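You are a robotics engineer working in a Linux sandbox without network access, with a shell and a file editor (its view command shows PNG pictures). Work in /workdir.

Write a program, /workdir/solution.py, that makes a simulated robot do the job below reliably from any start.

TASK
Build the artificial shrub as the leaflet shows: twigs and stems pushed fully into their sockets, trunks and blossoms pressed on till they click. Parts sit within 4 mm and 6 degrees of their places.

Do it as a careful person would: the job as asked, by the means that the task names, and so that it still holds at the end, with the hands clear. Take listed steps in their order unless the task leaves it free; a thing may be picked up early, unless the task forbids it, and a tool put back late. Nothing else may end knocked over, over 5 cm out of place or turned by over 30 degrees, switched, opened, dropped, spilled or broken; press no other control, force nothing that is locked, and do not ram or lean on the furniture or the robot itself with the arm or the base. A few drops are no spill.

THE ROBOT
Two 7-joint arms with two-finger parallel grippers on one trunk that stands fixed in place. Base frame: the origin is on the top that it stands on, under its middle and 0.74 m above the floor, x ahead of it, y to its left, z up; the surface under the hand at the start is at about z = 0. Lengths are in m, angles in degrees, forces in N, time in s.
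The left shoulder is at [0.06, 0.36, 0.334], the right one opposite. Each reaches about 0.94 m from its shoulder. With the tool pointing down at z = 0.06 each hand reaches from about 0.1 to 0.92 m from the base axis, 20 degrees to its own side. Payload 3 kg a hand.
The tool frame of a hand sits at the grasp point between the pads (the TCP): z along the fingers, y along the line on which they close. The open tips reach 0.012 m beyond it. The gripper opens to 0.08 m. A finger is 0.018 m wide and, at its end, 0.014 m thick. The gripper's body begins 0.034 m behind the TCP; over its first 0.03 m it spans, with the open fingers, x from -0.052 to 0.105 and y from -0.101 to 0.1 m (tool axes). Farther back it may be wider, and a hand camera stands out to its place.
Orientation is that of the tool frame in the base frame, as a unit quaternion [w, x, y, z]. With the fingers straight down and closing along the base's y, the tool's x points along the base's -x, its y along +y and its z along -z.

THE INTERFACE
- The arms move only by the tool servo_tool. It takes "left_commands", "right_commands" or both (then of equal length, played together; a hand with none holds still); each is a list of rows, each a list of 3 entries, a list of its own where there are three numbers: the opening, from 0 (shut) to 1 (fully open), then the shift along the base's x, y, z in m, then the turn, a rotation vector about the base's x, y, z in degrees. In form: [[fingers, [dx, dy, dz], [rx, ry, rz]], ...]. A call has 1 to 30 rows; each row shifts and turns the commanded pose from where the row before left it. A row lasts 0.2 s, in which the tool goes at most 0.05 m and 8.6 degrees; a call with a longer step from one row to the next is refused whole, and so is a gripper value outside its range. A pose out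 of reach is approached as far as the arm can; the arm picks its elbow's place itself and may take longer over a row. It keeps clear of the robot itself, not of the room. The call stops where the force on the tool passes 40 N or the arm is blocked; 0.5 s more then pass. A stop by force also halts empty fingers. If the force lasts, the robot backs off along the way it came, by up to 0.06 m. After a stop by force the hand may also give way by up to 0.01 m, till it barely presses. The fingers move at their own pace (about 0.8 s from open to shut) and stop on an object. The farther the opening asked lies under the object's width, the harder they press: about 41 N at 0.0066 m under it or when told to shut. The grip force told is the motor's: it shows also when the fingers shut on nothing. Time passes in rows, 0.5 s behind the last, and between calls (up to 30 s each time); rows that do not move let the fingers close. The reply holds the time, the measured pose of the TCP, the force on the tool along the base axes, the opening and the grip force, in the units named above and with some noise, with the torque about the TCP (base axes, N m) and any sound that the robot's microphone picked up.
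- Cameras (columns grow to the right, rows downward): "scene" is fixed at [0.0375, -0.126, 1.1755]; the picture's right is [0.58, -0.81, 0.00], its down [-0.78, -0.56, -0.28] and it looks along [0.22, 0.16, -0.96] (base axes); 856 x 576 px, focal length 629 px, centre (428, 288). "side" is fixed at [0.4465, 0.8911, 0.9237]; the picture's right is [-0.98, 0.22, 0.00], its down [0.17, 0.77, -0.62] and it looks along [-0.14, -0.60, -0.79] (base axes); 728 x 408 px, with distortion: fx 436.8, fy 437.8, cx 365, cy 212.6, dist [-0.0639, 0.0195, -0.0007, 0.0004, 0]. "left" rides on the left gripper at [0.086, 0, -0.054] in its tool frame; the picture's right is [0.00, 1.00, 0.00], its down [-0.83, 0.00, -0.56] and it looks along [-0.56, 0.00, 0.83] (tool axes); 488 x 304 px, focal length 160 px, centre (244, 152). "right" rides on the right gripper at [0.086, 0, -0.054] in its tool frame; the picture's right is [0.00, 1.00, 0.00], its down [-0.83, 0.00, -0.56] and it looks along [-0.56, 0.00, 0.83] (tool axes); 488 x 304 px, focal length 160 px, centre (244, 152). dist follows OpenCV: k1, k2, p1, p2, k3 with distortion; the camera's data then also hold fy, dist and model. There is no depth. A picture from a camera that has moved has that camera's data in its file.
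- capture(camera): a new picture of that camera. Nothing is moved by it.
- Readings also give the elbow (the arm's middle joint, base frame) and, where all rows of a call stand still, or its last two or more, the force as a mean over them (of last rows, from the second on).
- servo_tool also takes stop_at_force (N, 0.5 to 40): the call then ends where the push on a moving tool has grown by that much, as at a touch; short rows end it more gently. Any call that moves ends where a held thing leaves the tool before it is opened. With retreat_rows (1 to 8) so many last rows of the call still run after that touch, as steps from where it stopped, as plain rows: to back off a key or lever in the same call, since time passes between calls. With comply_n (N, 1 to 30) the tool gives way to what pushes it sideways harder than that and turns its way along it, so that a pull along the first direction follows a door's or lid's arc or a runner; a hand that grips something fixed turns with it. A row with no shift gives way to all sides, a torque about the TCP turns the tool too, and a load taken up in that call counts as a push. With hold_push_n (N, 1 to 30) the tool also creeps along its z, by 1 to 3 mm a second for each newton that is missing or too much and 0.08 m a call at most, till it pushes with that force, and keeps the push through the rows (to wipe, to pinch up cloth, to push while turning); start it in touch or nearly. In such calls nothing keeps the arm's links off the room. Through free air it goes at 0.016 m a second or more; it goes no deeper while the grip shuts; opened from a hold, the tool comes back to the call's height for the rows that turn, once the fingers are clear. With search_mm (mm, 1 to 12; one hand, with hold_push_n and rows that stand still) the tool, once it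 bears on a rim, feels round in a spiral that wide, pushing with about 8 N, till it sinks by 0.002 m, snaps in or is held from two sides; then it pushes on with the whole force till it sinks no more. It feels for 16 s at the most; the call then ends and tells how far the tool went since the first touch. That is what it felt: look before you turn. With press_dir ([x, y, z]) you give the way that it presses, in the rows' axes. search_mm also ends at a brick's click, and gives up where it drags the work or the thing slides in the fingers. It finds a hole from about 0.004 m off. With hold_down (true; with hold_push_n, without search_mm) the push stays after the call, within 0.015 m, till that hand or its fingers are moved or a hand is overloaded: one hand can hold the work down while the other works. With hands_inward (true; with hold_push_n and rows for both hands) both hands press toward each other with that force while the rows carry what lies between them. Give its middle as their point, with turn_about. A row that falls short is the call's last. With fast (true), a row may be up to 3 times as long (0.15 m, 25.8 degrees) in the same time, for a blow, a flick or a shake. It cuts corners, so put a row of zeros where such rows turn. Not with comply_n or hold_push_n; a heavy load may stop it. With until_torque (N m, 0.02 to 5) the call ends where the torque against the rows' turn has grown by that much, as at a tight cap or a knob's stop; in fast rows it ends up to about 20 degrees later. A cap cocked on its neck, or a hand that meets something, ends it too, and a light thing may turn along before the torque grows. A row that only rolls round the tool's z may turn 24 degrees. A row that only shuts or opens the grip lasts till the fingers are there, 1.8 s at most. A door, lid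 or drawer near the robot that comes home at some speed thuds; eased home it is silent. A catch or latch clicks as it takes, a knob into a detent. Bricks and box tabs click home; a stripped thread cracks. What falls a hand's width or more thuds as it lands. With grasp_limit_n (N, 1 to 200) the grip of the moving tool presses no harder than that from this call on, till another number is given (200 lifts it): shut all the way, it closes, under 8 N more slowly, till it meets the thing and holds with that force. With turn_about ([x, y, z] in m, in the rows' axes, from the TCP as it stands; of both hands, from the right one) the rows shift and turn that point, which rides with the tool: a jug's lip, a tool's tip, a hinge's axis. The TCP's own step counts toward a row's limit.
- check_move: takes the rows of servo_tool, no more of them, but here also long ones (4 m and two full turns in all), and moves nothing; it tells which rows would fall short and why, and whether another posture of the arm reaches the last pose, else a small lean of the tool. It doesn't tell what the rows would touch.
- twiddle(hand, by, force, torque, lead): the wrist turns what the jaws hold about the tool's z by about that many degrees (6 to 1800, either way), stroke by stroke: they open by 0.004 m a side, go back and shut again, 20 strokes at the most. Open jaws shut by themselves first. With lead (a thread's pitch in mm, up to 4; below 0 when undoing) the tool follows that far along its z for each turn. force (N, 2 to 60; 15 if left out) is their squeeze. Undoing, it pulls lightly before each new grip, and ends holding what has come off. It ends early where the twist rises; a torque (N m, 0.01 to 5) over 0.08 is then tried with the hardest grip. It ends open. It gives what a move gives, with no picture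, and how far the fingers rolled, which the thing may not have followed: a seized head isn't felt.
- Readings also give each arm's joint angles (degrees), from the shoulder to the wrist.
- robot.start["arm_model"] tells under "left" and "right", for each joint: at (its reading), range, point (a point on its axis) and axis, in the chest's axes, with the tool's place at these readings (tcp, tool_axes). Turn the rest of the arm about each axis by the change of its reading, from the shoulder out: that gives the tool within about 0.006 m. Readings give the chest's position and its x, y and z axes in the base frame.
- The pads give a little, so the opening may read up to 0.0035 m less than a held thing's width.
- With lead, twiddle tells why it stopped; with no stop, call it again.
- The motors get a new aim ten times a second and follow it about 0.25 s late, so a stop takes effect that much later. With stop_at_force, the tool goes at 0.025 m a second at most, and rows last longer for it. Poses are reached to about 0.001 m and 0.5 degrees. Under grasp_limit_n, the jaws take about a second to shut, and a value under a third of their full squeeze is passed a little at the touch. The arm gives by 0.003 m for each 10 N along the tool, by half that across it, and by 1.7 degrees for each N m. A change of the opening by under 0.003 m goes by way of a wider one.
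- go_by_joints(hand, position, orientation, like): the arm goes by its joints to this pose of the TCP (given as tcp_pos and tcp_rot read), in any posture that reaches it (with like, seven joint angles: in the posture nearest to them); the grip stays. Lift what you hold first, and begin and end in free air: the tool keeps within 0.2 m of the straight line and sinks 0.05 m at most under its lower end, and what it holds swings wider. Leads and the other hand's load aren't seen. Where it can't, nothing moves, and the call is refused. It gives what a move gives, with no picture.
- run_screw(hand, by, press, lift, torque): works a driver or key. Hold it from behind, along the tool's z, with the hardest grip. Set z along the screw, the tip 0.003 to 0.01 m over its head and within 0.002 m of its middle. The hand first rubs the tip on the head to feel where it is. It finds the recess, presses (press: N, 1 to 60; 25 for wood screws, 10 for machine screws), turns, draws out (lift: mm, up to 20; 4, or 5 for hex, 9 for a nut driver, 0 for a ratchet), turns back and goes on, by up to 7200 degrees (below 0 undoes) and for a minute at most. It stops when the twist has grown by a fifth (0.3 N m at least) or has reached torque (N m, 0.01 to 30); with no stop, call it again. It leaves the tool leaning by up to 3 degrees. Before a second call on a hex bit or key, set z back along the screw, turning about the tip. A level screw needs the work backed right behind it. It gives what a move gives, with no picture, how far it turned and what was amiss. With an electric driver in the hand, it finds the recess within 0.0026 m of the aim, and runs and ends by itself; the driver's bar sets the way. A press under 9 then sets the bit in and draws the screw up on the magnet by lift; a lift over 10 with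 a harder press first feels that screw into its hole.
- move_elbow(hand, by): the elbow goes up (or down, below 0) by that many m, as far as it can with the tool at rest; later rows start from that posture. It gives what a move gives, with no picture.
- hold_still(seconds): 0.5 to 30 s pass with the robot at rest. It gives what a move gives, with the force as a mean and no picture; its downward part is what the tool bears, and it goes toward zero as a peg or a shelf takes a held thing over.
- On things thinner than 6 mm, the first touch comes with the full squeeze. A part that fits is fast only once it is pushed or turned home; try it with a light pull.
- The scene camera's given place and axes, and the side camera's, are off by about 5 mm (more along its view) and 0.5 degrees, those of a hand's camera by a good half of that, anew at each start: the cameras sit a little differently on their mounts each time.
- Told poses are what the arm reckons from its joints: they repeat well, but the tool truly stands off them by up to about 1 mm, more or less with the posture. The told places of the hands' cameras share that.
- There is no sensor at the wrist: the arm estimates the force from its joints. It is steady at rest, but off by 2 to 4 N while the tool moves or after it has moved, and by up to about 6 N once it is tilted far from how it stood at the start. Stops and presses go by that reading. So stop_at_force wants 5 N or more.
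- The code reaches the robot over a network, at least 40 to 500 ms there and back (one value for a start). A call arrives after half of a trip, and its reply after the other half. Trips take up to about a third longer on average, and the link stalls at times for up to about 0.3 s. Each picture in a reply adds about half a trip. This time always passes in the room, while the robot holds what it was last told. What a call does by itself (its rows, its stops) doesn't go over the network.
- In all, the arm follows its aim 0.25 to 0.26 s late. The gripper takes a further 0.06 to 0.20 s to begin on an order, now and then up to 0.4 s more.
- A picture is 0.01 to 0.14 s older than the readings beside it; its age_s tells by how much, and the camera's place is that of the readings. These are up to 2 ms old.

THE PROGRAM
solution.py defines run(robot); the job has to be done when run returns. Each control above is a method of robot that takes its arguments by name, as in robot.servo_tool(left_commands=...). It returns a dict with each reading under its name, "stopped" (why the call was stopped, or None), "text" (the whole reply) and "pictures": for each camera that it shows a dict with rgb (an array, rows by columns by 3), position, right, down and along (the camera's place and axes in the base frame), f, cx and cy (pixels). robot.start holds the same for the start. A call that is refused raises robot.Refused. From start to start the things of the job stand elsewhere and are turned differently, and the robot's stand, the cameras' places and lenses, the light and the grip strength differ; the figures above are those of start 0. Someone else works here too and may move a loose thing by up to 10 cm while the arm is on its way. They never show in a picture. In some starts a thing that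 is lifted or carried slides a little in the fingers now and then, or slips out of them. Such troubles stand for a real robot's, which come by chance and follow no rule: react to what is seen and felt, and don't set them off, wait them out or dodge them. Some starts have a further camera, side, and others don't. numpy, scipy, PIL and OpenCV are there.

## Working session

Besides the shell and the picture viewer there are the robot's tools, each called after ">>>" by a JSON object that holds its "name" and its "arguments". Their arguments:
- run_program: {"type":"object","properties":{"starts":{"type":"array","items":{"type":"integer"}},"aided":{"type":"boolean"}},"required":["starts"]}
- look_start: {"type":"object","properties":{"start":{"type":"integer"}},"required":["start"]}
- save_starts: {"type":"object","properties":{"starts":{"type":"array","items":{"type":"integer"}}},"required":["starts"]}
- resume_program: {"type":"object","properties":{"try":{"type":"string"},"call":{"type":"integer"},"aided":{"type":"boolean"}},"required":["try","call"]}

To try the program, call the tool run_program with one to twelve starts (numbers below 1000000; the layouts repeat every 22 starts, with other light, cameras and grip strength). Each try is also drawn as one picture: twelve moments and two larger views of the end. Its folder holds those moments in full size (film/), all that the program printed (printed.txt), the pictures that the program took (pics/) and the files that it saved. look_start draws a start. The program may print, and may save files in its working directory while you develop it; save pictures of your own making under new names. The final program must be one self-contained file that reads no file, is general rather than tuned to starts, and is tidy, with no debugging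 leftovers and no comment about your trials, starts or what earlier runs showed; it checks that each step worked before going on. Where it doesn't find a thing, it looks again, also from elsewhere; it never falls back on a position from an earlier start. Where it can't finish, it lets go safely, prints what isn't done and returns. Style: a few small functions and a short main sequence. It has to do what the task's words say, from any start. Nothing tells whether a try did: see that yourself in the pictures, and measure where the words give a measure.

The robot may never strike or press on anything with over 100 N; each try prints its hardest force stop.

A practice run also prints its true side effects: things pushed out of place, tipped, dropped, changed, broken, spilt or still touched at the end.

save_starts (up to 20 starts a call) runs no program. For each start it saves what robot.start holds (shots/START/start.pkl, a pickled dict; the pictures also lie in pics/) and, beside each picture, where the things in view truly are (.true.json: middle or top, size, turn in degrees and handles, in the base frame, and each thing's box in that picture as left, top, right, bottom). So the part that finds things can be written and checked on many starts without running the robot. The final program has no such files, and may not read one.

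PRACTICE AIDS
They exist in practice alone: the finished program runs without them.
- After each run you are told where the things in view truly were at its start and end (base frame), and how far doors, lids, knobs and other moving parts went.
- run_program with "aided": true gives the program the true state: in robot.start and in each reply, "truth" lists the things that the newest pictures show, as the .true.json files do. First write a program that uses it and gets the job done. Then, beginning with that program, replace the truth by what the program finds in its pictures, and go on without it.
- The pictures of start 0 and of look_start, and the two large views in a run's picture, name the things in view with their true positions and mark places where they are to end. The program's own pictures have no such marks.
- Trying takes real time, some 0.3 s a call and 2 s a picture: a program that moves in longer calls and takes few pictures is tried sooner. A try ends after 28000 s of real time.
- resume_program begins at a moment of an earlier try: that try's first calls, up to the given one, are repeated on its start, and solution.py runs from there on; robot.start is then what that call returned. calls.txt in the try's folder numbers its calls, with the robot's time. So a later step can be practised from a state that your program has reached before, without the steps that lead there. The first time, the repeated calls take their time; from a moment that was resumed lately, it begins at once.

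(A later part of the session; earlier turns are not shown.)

```bash
cd /workdir && ls && wc -l src/* && cat dev/final.sh dev/b.sh
```

```text
dev
old
pics
runs
shots
solution.py
src
start0
tmp
  130 src/1_geometry.py
  114 src/2_parts.py
  375 src/3_arms.py
  215 src/4_vision.py
  182 src/5_finding.py
  185 src/6_cell.py
  180 src/7_planning.py
  312 src/8_job.py
 1693 total
#!/bin/bash
# final build
cd /workdir; cat src/*.py | grep -v '#dbg$' | sed 's/  #final$//' > solution.py
python3 -c "import ast;ast.parse(open('solution.py').read())"; grep -n 'log(\|check(\|keep(\|#dbg' solution.py | grep -v 'np.log'; wc solution.py
#!/bin/bash
# dev build; optional: run folder and checkpoint number to resume from, then extra files
cd /workdir; cat src/*.py dev/aid.py dev/hooks.py | grep -v '#final$' > solution.py
if [ -n "$1" ] && [ "$1" != - ]; then python3 - "$1" "$2" <<'P'
import sys,zlib,base64,pickle
b=open('/workdir/runs/%s/ck%02d.pkl'%(sys.argv[1],int(sys.argv[2])),'rb').read()
open('/workdir/solution.py','a').write('RESUME=%r\n'%base64.b64encode(zlib.compress(b))); print('resume at call',pickle.loads(b)['calls'])
P
fi
shift; shift; [ -n "$1" ] && cat "$@" >> solution.py
python3 -c "import ast;ast.parse(open('solution.py').read())"
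```

```bash
cd /workdir && cat src/8_job.py
```

```text
# ---------------------------------------------------------------- handling

SQUEEZE = {'ring': 15, 'blossom': 20}
# The hardest push on a part on its way in, and at its seat.
PUSH = {'ring': (4.5, 4.5), 'lower': (10, 22), 'twig': (4.5, 4.5), 'upper': (10, 22), 'stem': (4.5, 4.5), 'blossom': (4.5, 8)}
CLICKING = 'lower', 'upper', 'blossom'
# Offsets at which a joint is tried: in mm toward the hand's camera and across, and a turn in degrees.
PROBES = ((0, 0, 0), (1.2, 0, 0), (-1.2, 0, 0), (0, 1.1, 0), (0, -1.1, 0), (0.6, 0, 2.5), (-0.6, 0, -2.5), (2.4, 0, 0),
          (-2.4, 0, 0), (1.4, 1.6, 0), (-1.4, -1.6, 0), (1.4, -1.6, 0), (-1.4, 1.6, 0))
# How far, in mm and degrees, each thing may be off its place on the shrub, and a part off its place in the fingers.
LEEWAY = {'planter': ((1, 1, 0.01), (0.01, 0.01, 0.2)), 'lower': (0.15, 0.15), 'upper': (0.15, 0.15), 'stem': (0.3, 3)}
IN_HAND = (0.2, 0.2, 0.2), (0.5, 1, 1)
# How a part may have slid in the fingers, in the tool frame.
SLIDES = ([turn(Y, degrees) for degrees in (12, -12, 25, -25, 40, -40)]
          + [shift(x, 0, z) for x, z in ((0, 0.007), (0, 0.014), (0, -0.007), (0.007, 0), (-0.007, 0))])


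def look_at_loose(cell, views, thing):
    if settle(views, thing, cell.things, spread=((2, 2, 0.3), (0.5, 0.5, 3)) if thing.stands() else (1.5, 2)) < FAINT:
        raise Trouble(f'the {thing.kind} is not where it was')
    check(cell, thing, 'loose')  #dbg


def look_at_load(cell, arm, may_hide=False):
    """A view of the load, which may have slid in the fingers or out of them."""
    view, thing = cell.snap(arm), arm.load
    before, thing.local, arm.grip.local = thing.local, arm.held(), np.eye(4)
    guesses = [slide @ thing.local for slide in SLIDES] + [thing.local @ shift(z=z) for z in (0.007, 0.013)]
    unmoved = fit([view], [thing], cell.things, {thing: IN_HAND}, (3, 2), with_slack=False)
    share = settle([view], thing, cell.things, guesses + spins_of(thing)[:4], (2, 3), enough=0.38)
    log('  in hand', (twist_of(thing.local @ inverse(before)) * ([1000] * 3 + [57] * 3)).round(1), '%.2f -> %.2f' % (unmoved, share))  #dbg
    check(cell, thing, 'held')  #dbg
    if share < max(unmoved + 0.1, PLAIN):
        thing.local = before
    if arm.width < 0.003 or max(unmoved, share) < PLAIN and not may_hide:
        raise Trouble(f'the {thing.kind} is not in the fingers as it was')
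    return view


def look_at_seated(cell, arm, thing):
    share = settle([cell.snap(arm)], thing, cell.things, spins_of(thing), SEATED)
    log('  seated %.2f' % share, (twist_of(inverse(thing.home) @ thing.local) * ([1000] * 3 + [57] * 3)).round(1))  #dbg
    check(cell, thing, 'seated')  #dbg
    if share < FAINT or not thing.is_home():
        thing.local = thing.home
        raise Trouble(f'the {thing.kind} is not seen in its seat')


def pick_up(cell, pick):
    """Take a part from where it stands, or from the other hand."""
    _, thing, arm, grasp, posture, _ = pick
    other = cell.other(arm)
    log('PICK', thing.kind, thing.at()[:3, 3].round(3), arm.name, 'tilt %.0f' % np.degrees(np.arctan2(-grasp.pose[2, 0], -grasp.pose[2, 2])), 'h %.0f' % (1000 * grasp.pose[2, 3]), 'cost %.1f' % pick.cost, pick.seat and pick.seat.at()[:3, 2].round(1))  #dbg
    cell.park(other)
    arm.set_fingers(grasp.width + EXTRA_OPENING)
    thing.tried.append((arm, grasp))
    arm.travel(posture, cell.obstacles(arm))
    views = [cell.snap(arm)]
    look_at_loose(cell, views, thing)
    arm.glide(backed(thing.at() @ grasp.pose, 0.04))
    arm.glide(thing.at() @ grasp.pose, 0.012)
    look_at_loose(cell, views + [cell.snap(arm)], thing)
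    arm.set_fingers(0, grasp_limit_n=SQUEEZE.get(thing.kind, 40))
    log('  width', arm.width, 'F', arm.force)  #dbg
    if not grasp.width / 2 < arm.width < grasp.width + 0.005:
        raise Trouble(f'the fingers did not close on the {thing.kind} as they should')
    lifted, held = way_up(thing) @ arm.at(), inverse(arm.at()) @ thing.at()
    thing.local = shift(y=-(held @ grasp.pose)[1, 3]) @ held
    thing.parent, thing.sunk, arm.load, arm.grip.local = arm.grip, 0, thing, np.eye(4)
    if other.load:
        let_go(other)
        cell.park(other)
    else:
        arm.glide(lifted, 0.008)
        arm.glide(backed(lifted, APPROACH), 0.02)
    look_at_load(cell, arm, may_hide=not pick.seat)


def let_go(arm):
    """Open the fingers and draw the hand back."""
    if arm.load and arm.load.parent is arm.grip:
        arm.load.loosen()
    arm.load = None
    arm.set_fingers(arm.width + EXTRA_OPENING)
    arm.glide(backed(arm.at(), APPROACH), 0.015)


def measure(cell, views, arm, seat):
    """Find where the load and its seat are."""
    hosts = [frame for frame, _ in seat.parent.chain()]
    free = {arm.grip: IN_HAND, **{host: LEEWAY[host.kind] for host in hosts}}
    share = fit(views, [arm.load] + hosts, cell.things, free, (4, 3, 2, 2))
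    offset = inverse(seat.at()) @ arm.load.at()  #dbg
    log('  measured %.2f' % share, (offset[:3, 3] * 1000).round(1), 'tilt %.1f' % angle(offset[:3, 2], Z), 'grip', (twist_of(arm.grip.local) * ([1000] * 3 + [57] * 3)).round(1))  #dbg
    check(cell, arm.load, 'measured', views, seat.parent)  #dbg
    if share < PLAIN:
        raise Trouble(f'the {arm.load.kind} and its seat are not seen well')


def height_over(seat, thing):
    return (inverse(seat.at()) @ thing.at())[2, 3]


def rock(arm, inward):
    """Rock the load about its lower end, under a light push, till it clicks."""
    arm.servo(inward * 0.0012 - arm.lag())
    start, foot, side = arm.aim, shift(*arm.load.at()[:3, 3]), arm.pose[:3, 1]
    for degrees, axis in itertools.product((2, -2, 4, -4, 0), (side, np.cross(side, inward))):
        pose = foot @ turn(axis, degrees) @ inverse(foot) @ start
        if not arm.clicked:
            arm.servo((pose - arm.aim)[:3, 3], rotation_between(arm.aim, pose), rows=2)
            log('    rocked', degrees, arm.force)  #dbg


def press_home(arm, seat):
    """Push the load along its seat's axis, step by step. Tells whether it went all the way, and clicked if it should."""
    kind, inward, force_before, arm.clicked = arm.load.kind, -seat.at()[:3, 2], arm.force, False
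    told = height_over(seat, arm.load) - arm.lag() @ inward
    for goal in np.r_[JOINTS[kind].depth - 0.001:0.004:-0.002, 0.003:-0.012:-0.0015]:
        arm.servo(inward * (told - goal), rows=int((told - goal) / 0.0025) + 1)
        told, height = goal, height_over(seat, arm.load)
        is_stopped = max((force_before - arm.force) @ inward, STIFFNESS * arm.lag() @ inward) > PUSH[kind][int(height < 0.004)]
        log('    push to %.1f F %.1f lag %.1f' % (height * 1000, (force_before - arm.force) @ inward, 1000 * arm.lag() @ inward))  #dbg
        if arm.clicked or is_stopped or height < -0.004:
            break
    log('  ended at %.1f' % (height * 1000), arm.clicked or is_stopped)  #dbg
    if kind == 'blossom' and height < 0.004 and not arm.clicked:
        rock(arm, inward)
    return arm.clicked if kind in CLICKING else is_stopped and abs(height) < 0.004


def draw_back(arm, seat):
    """Draw the load out of its seat. If it clicks in just then, it is pushed back; tells whether that was so."""
    pressed, way = arm.at(), JOINTS[arm.load.kind].depth + 0.005 - height_over(seat, arm.load)
    arm.glide(shift(*seat.at()[:3, 2] * way) @ pressed, 0.004)
    if arm.clicked:
        arm.glide(pressed, 0.004)
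    return arm.clicked


def put_in(cell, arm, seat):
    """Bring the load to its seat, line it up by sight, and push it home; feel round for the hole if it is missed."""
    thing, depth, obstacles = arm.load, JOINTS[arm.load.kind].depth, cell.obstacles(arm)
    plan = place_plan(arm, thing.kind, seat, Grasp(inverse(arm.held()), arm.width, 0), obstacles, MARGIN - 0.003)
    if not plan:
        raise Trouble(f'the {thing.kind} cannot be brought to its seat as it is held')

    def line_up(gap, probe=(0, 0, 0)):
        pose = seat.at() @ turn(Z, plan.tag + probe[2]) @ shift(z=depth + gap)
        toward_camera = np.degrees(np.arctan2(*carry(inverse(pose), arm.camera.at()[:3, 3])[1::-1]))
        arm.glide(pose @ shift(*carry(turn(Z, toward_camera), (*probe[:2], 0)) / 1000) @ inverse(arm.held()), 0.012)

    arm.travel(plan.posture, obstacles)
    views = [look_at_load(cell, arm)]
    if settle(views, cell.planter(), cell.things, spread=SLIDING, enough=0) < PLAIN:
        raise Trouble('the planter is not where it was')
    for gap in (0.012, 0.004):
        measure(cell, views, arm, seat)
        line_up(gap)
        views.append(cell.snap(arm))
    for probe in PROBES:
        measure(cell, views, arm, seat)
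        line_up(0.003, probe)
        if press_home(arm, seat) or draw_back(arm, seat):
            thing.mount(seat, plan.tag)
            let_go(arm)
            return look_at_seated(cell, arm, thing)
        views = [look_at_load(cell, arm)]
    line_up(RUN_UP)
    raise Trouble(f'the {thing.kind} does not go home')


def set_aside(cell, arm, suits=lambda thing: True):
    """Set the load down on a free spot of the table, one that suits if there is any."""
    thing, plans = arm.load, list(itertools.islice(aside_plans(cell, arm), 12))
    if not plans:
        raise Trouble(f'there is no place to set the {thing.kind} down')
    plan = next((plan for plan in plans if suits(Thing(thing.kind, plan.tag @ arm.held()))), plans[0])
    log('ASIDE', thing.kind, (plan.tag @ arm.held())[:3, 2:].T.round(3).tolist(), len(plans))  #dbg
    arm.travel(plan.posture, cell.obstacles(arm))
    arm.glide(shift(z=RUN_UP - 0.005) @ plan.tag)
    arm.servo((plan.tag[2, 3] - 0.001 - arm.pose[2, 3]) * Z, rows=12, stop_at_force=8)
    arm.servo(-arm.lag())
    thing.tried, thing.moves = [], thing.moves + 1
    let_go(arm)
    look_at_loose(cell, [cell.snap(arm)], thing)


def hand_over(cell, giver):
    """Pass the load to the other hand, which takes it by its top. Returns that hand's arm."""
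    thing, taker = giver.load, cell.other(giver)
    for plan in offer_plans(cell, giver)[:5]:
        giver.travel(plan.posture, cell.obstacles(giver))
        look_at_load(cell, giver, may_hide=True)
        if pick := easiest_pick(cell, thing, BY_TOP[:2], [taker]):
            pick_up(cell, pick)
            return taker
    raise Trouble(f'the {thing.kind} cannot be passed to the other hand')


def move_on(cell, thing, suits=lambda thing: True, waiting=()):
    """Take a loose part, after any that are in its way, and stand it on a free spot. Tells whether it could be got at.

    A part that has to change hands on the way goes straight to its seat if it is its turn.
    """
    while not (pick := any_pick(cell, thing)):
        neighbour = in_the_way(cell, thing)
        if not neighbour or neighbour in waiting or not move_on(cell, neighbour, waiting=(*waiting, thing)):
            return False
        waiting = (*waiting, neighbour)
    pick_up(cell, pick)
    by_foot = pick.grasp.pose[2, 3] < HANDLES['top'][thing.kind][0][0] - 0.01
    arm = hand_over(cell, pick.arm) if by_foot else pick.arm
    if by_foot and thing.kind == still_to_do(cell)[0] and (seat := seat_for(cell, arm)):
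        put_in(cell, arm, seat)
    else:
        set_aside(cell, arm, suits)
    return True


# ---------------------------------------------------------------- the job

SETBACKS = 16


def make_way(cell, wanted):
    """Give a part that cannot be taken straight to its seat a better place, or else one that stands by the planter."""
    def suits(moved):
        return moved.kind != wanted[0].kind or choose(cell, [moved], BY_TOP[:2])

    near = cell.parts_near(cell.planter(), 0.2) * any(easiest_pick(cell, thing, BY_TOP) is not None for thing in wanted)
    for thing in sorted(dict.fromkeys(wanted + near), key=lambda thing: thing.moves):
        if thing.moves < 5 and move_on(cell, thing, suits):
            return
    for thing in wanted:
        thing.tried = []
    raise Trouble(f'no {wanted[0].kind} can be got at')


def add_part(cell, kind):
    """Put the next part of this kind on the shrub, or do what has to come before that."""
    if kind == 'twig' and not cell.cleared:
        for thing in cell.parts_near(cell.planter(), 0.32):
            if is_hemmed_in(cell, thing):
                move_on(cell, thing)
        cell.cleared = True
    parts = cell.loose(kind)
    if not parts:
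        raise Trouble(f'no loose {kind} is to be seen')
    pick = choose(cell, parts)
    if not pick:
        return make_way(cell, parts)
    pick_up(cell, pick)
    put_in(cell, pick.arm, pick.seat)


def empty_hands(cell):
    """Set down what the hands still hold, and open fingers that have closed on something else."""
    for arm in sorted(cell.arms, key=lambda arm: bool(arm.load)):
        if arm.load and arm.set_fingers(0, stop_at_force=40)['stopped']:
            arm.set_fingers(0, stop_at_force=40)
        if arm.load and arm.width > 0.003:
            cell.park(cell.other(arm))
            set_aside(cell, arm)
        elif arm.load:
            cell.things.remove(arm.load)
            arm.load = None
            arm.set_fingers(EXTRA_OPENING)
        elif not arm.opening:
            let_go(arm)


def still_to_do(cell):
    """The kinds of the parts that the shrub lacks, in the leaflet's order."""
    return [ghost.kind for ghost in yet_to_come(cell.things)] if cell.things else list(PARTS)


def build(cell):
    """Go through the leaflet's steps. Look over everything before that, after it, and after each setback."""
    for setbacks in range(SETBACKS):
        try:
            empty_hands(cell)
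            cell.survey()
            if not still_to_do(cell):
                return
            if setbacks < 2 and (missing := cell.missing([*PARTS, 'leaflet'])):
                raise Trouble(f'no {missing[0]} is to be seen')
            for _ in range(30):
                if still_to_do(cell):
                    checkpoint(cell)  #dbg
                    add_part(cell, still_to_do(cell)[0])
        except Trouble as trouble:
            print(f'Setback: {trouble}.')


def stand_clear(cell):
    try:
        empty_hands(cell)
        for arm in sorted(cell.arms, key=lambda arm: arm.pose[2, 3]):
            cell.park(arm)
    except Trouble as trouble:
        print(f'The hands stay where they are: {trouble}.')
        for arm in cell.arms:
            arm.set_fingers(arm.width + EXTRA_OPENING, stop_at_force=40)


def run(robot):
    cell = Cell(robot)  #final
    cell = restore(robot)  #dbg
    build(cell)
    stand_clear(cell)
    print(f'Not put on: {", ".join(still_to_do(cell))}.' if still_to_do(cell) else 'The shrub is built.')
```

```bash
cd /workdir && cat src/1_geometry.py src/2_parts.py
```

```text
"""Builds the artificial shrub: moss ring, lower trunk, twigs, upper trunk, stems, blossoms.

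Poses are 4 x 4 matrices in the base frame; lengths are in m and angles in degrees.
"""
import functools
import itertools
from collections import namedtuple

import cv2
import numpy as np
from scipy.spatial import ConvexHull, cKDTree
from scipy.spatial.transform import Rotation

X, Y, Z = np.eye(3)
CIRCLE = np.array([(np.cos(a), np.sin(a)) for a in np.radians(np.arange(0, 360, 30))])
RANDOM = np.random.default_rng(0)


class Trouble(Exception):
    """A step did not work."""


class NoWay(Trouble):
    """An arm found no way to a place."""


# ---------------------------------------------------------------- geometry

def unit(v):
    return np.asarray(v, float) / np.linalg.norm(v)


def shift(x=0.0, y=0.0, z=0.0):
    pose = np.eye(4)
    pose[:3, 3] = x, y, z
    return pose


def turn(axis, degrees):
    pose = np.eye(4)
    pose[:3, :3] = Rotation.from_rotvec(np.radians(degrees) * np.asarray(axis, float)).as_matrix()
    return pose


def inverse(pose):
    return np.linalg.inv(pose)


def carry(pose, points):
    """Points given in the frame of the pose, expressed in the outer frame."""
    return np.asarray(points) @ pose[:3, :3].T + pose[:3, 3]


def rotation_between(a, b):
    """Rotation vector, in degrees, that turns pose a into pose b."""
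    return np.degrees(Rotation.from_matrix(b[:3, :3] @ a[:3, :3].T).as_rotvec())


def twist_of(pose):
    return np.r_[pose[:3, 3], Rotation.from_matrix(pose[:3, :3]).as_rotvec()]


def angle(u, v):
    return np.degrees(np.arccos(np.clip(unit(u) @ unit(v), -1, 1)))


def thin_out(points, spacing):
    return points[np.unique(np.round(points / spacing).astype(int), axis=0, return_index=True)[1]]


class Frame:
    """A pose that rides on a parent frame. If it has a home, a fit keeps it near that."""

    def __init__(self, local, parent=None, home=None):
        self.local, self.parent, self.home = local, parent, home

    def at(self, view=None):
        """The pose in the base frame: now, or when the view was taken."""
        return self.parent.at(view) @ self.local if self.parent else self.local

    def chain(self, view=None):
        """This frame and those that it rides on, each with its pose."""
        return [(self, self.at(view))] + (self.parent.chain(view) if self.parent else [])


def play(parent=None):
    """A frame for a small unknown offset."""
    return Frame(np.eye(4), parent, np.eye(4))


def tube(z0, r0, z1, r1, pose=np.eye(4), sides=16):
    """Corners of a cone or cylinder along z, from sizes in mm."""
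    a = np.linspace(0, 2 * np.pi, sides, endpoint=False)
    rims = [np.c_[r * np.cos(a), r * np.sin(a), np.full(sides, z)] for z, r in ((z0, r0), (z1, r1))]
    return carry(pose, np.vstack(rims) / 1000)


def hoop(section, count):
    """Convex pieces of a ring with this section of (radius, height) corners in mm."""
    corners = np.insert(np.array(section) / 1000, 1, 0, axis=1)
    return [np.vstack([carry(turn(Z, 360 * k / count), corners) for k in (i, i + 1)]) for i in range(count)]


def box(xs, ys, zs):
    """Corners of a box, from sizes in mm."""
    return np.array(list(itertools.product(xs, ys, zs))) / 1000


def lathe(colour, *profile):
    """Pieces of a round body with this profile of (height, radius) corners in mm."""
    return [(colour, tube(*low, *high)) for low, high in zip(profile, profile[1:]) if high[0] > low[0]]


def leaves(heading, foot, radius, height, width, bend):
    """A pair of leaves that grow from the axis at the foot's height to a tip at the radius and height, in mm."""
    along = np.array([radius - 2, 0, height - foot])
    outline = [[2, side * w * width / 2, foot] + t * along + unit(np.cross(along, Y)) * bend * 4 * t * (1 - t)
               for t, w in ((0, 0.1), (0.2, 0.7), (0.45, 1), (0.7, 0.75), (1, 0.02)) for side in (-1, 1)]
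    return [('green', carry(turn(Z, heading + half), np.array(outline) / 1000)) for half in (0, 180)]


def fill(corners, spacing):
    """Points throughout a convex piece."""
    for _ in range(2 if len(corners) <= 8 else 1):
        steps = np.linspace(0, 1, int(np.linalg.norm(np.ptp(corners, axis=0)) / spacing) + 2)[:, None, None, None]
        seeds = corners[::len(corners) // 64 + 1]
        corners = thin_out((seeds[:, None] * steps + seeds[None] * (1 - steps)).reshape(-1, 3), spacing)
    return corners


# ---------------------------------------------------------------- the parts
# Each part's frame has its origin at the lower end and z along its axis.

def branch(heading, lean, radius, height):
    """Frame at the mouth of a socket, with z pointing out of it."""
    return turn(Z, heading) @ shift(radius, 0, height) @ turn(Y, lean)


def sockets(mouths):
    return [piece for mouth in mouths for piece in
            (('brown', tube(-35, 6.7, 0, 7.85, mouth)), ('black', tube(0, 4.3, 0.05, 4.3, mouth)))]


TWIG_MOUTHS = [branch(h, 62, 0.0349, 0.0546) for h in (0, 180)] + [branch(h, 52, 0.0309, 0.088) for h in (90, 270)]
STEM_MOUTHS = [branch(h, 48, 0.0294, 0.0504) for h in (0, 180)] + [shift(z=0.0797)]
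PAGE = shift(y=-0.0965) @ turn(X, -29.5)
FIGURES = [(x, 9, (102, 152)) for x in (-152, -50, 51)] + [(-100, 12, (18, 80)), (102, 5, (20, 80)),
                                                          (102, 32, (44, 54)), (43, 38, (90, 96))]
SLOT = box((-6.7, 6.7), (-4.3, 4.3), (80,))
SHAFT = (0, 3.8), (21.6, 3.8), (21.6, 5.9), (45.4, 5.8), (52, 2.7)

PARTS = 'ring', 'lower', 'twig', 'upper', 'stem', 'blossom'
KEYED, SQUAT, LEAFY = ('lower', 'upper'), ('ring', 'blossom'), ('twig', 'stem')
SHAPES = {
    'planter': [('grey', tube(0, 55, 66, 67, sides=32)), ('brown', tube(68.5, 61, 68.6, 61, sides=32)),
                ('yellow', tube(68.6, 11.9, 80, 11.9)), ('black', SLOT)]
    + [('grey', piece) for piece in hoop([(61, 68.6), (61, 70), (66.8, 70), (66.8, 66)], 32)],
    'ring': [('green', piece) for piece in hoop([(15.5, 0), (15.5, 13.6), (26.9, 13.6), (29, 8.5), (28, 0)], 16)],
    'lower': [('grey', box((-6.5, 6.5), (-4, 4), (0, 22))), ('black', box((-6.9, 6.9), (-4.4, 4.4), (106,)))]
    + lathe('brown', (22, 11.9), (31, 10.4), (81, 9.6), (86, 11.4), (106, 11.3)) + sockets(TWIG_MOUTHS),
    'upper': [('grey', box((-6.6, 6.6), (-4.1, 4.1), (0, 16))), ('black', tube(0, 4.3, 0.05, 4.3, STEM_MOUTHS[2]))]
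    + lathe('brown', (16, 10.3), (22, 9.1), (55, 7.8), (79.7, 7.6)) + sockets(STEM_MOUTHS[:2]),
    'twig': lathe('brown', *SHAFT, (112, 2.7)) + leaves(0, 54, 38.7, 77.2, 24.3, 4.9)
    + leaves(90, 65.8, 39.5, 98, 27.6, 5.5) + leaves(0, 81.4, 37.6, 119.3, 28.7, 5.9)
    + leaves(90, 95.2, 32.2, 135.4, 27.6, 5.7) + leaves(0, 107.6, 17.5, 153.3, 25.4, 5.4),
    'stem': lathe('green', *SHAFT, (73.8, 2.7), (77.4, 5.5), (79.3, 5.5)) + lathe('grey', (79.3, 3), (88.5, 3))
    + leaves(0, 52.9, 36, 62.5, 20.1, 3.7) + leaves(90, 59.6, 34.8, 65.7, 19.1, 3.5),
    'blossom': lathe('green', (0, 11.5), (14.6, 11)) + lathe('pink', (14, 18), (17.2, 22.7), (24.1, 16.2))
    + lathe('yellow', (26.2, 4.2), (28, 2.7)),
    'twig block': [('wood', box((x, x + 40), (-25, 25), (0, 26))) for x in range(-160, 160, 40)],
    'stem block': [('wood', box((x, x + 46), (-25, 25), (0, 26))) for x in range(-115, 115, 46)],
    'trunk block': [('wood', box((x, x + 34), (-35, 35), (0, 30))) for x in range(-85, 85, 34)],
    'leaflet': [('grey', carry(PAGE, box((x, x + 35), (0,), (z, z + 38)))) for x in range(-210, 210, 35) for z in range(0, 304, 38)]
    + [('ink', carry(PAGE, box((x - w, x + w), (0,), zs))) for x, w, zs in FIGURES],
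}
CLOUDS = {kind: thin_out(np.vstack([fill(c, 0.003) for _, c in shape]), 0.003) for kind, shape in SHAPES.items()}
# Parts that are easily knocked over are given more room.
PADDED = {kind: thin_out(np.vstack([CLOUDS[kind] + 0.005 * way for way in (X, Y, Z, -X, -Y)]), 0.003) for kind in KEYED + LEAFY}
CORNERS = {kind: np.vstack([corners for _, corners in shape]) for kind, shape in SHAPES.items()}
ENDS = {kind: np.cumsum([len(corners) for _, corners in shape]) for kind, shape in SHAPES.items()}
Joint = namedtuple('Joint', 'host seats depth')
# For each part: what it goes into or onto, its seats there, and over how long a way it is engaged.
JOINTS = {'ring': Joint('planter', [shift(z=0.0668)], 0.0135),
          'lower': Joint('planter', [shift(z=0.0584)], 0.022),
          'twig': Joint('lower', [mouth @ shift(z=-0.0191) for mouth in TWIG_MOUTHS], 0.0202),
          'upper': Joint('lower', [shift(z=0.09)], 0.016),
          'stem': Joint('upper', [mouth @ shift(z=-0.0191) for mouth in STEM_MOUTHS], 0.0202),
          'blossom': Joint('stem', [shift(z=0.0803)], 0.009)}


class Thing(Frame):
    def __init__(self, kind, local, parent=None):
        super().__init__(local, parent)
        self.kind, self.sunk, self.seat, self.tried, self.moves = kind, 0.0, None, [], 0

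    def cloud(self, padded=False):
        return carry(self.at(), (PADDED if padded and self.kind in PADDED and not self.parent else CLOUDS)[self.kind])

    def middle(self):
        return carry(self.at(), CLOUDS[self.kind].mean(0))

    def mount(self, seat, spin):
        """Note that the part is in this seat."""
        self.seat, self.parent = seat, seat.parent
        self.local = self.home = seat.local @ turn(Z, spin)
        self.sunk = 0 if self.kind in SQUAT else JOINTS[self.kind].depth + 0.002

    def loosen(self):
        """Note that the part is neither held nor seated."""
        self.local, self.parent, self.seat, self.home = self.at(), None, None, None

    def is_home(self):
        offset = inverse(self.home) @ self.local
        return np.linalg.norm(offset[:3, 3]) < 0.0035 and angle(offset[:3, 2], Z) < 7

    def stands(self):
        """Whether it stands upright on the table. If so, its pose is made exactly so."""
        if self.parent or abs(self.local[2, 3]) > 0.005 or angle(self.local[:3, 2], Z) > (12 if self.kind in SQUAT else 5):
            return False
        middle = carry(self.local, CLOUDS[self.kind].mean(0)[2] * Z)
        self.local = shift(*middle[:2]) @ turn(Z, np.degrees(np.arctan2(*self.local[1::-1, 0])))
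        return True

    def with_riders(self, things):
        """This thing and all that is built on it."""
        return [thing for thing in things if thing is self or self in dict(thing.chain())]


def open_seats(things, kind):
    """The empty seats for a kind of part, on the planter and on what is built already."""
    hosts = [thing for thing in things if thing.kind == JOINTS[kind].host and (thing.seat or thing.kind == 'planter')]
    return [Frame(seat, host) for host in hosts for seat in JOINTS[kind].seats
            if not any(thing.seat and thing.parent is host and thing.seat.local is seat for thing in things)]


def yet_to_come(things):
    """Stand-ins for the parts that the shrub still lacks."""
    ghosts = []
    for kind in PARTS:
        for seat in open_seats(things + ghosts, kind):
            ghosts.append(Thing(kind, None))
            ghosts[-1].mount(seat, 0)
    return ghosts
```

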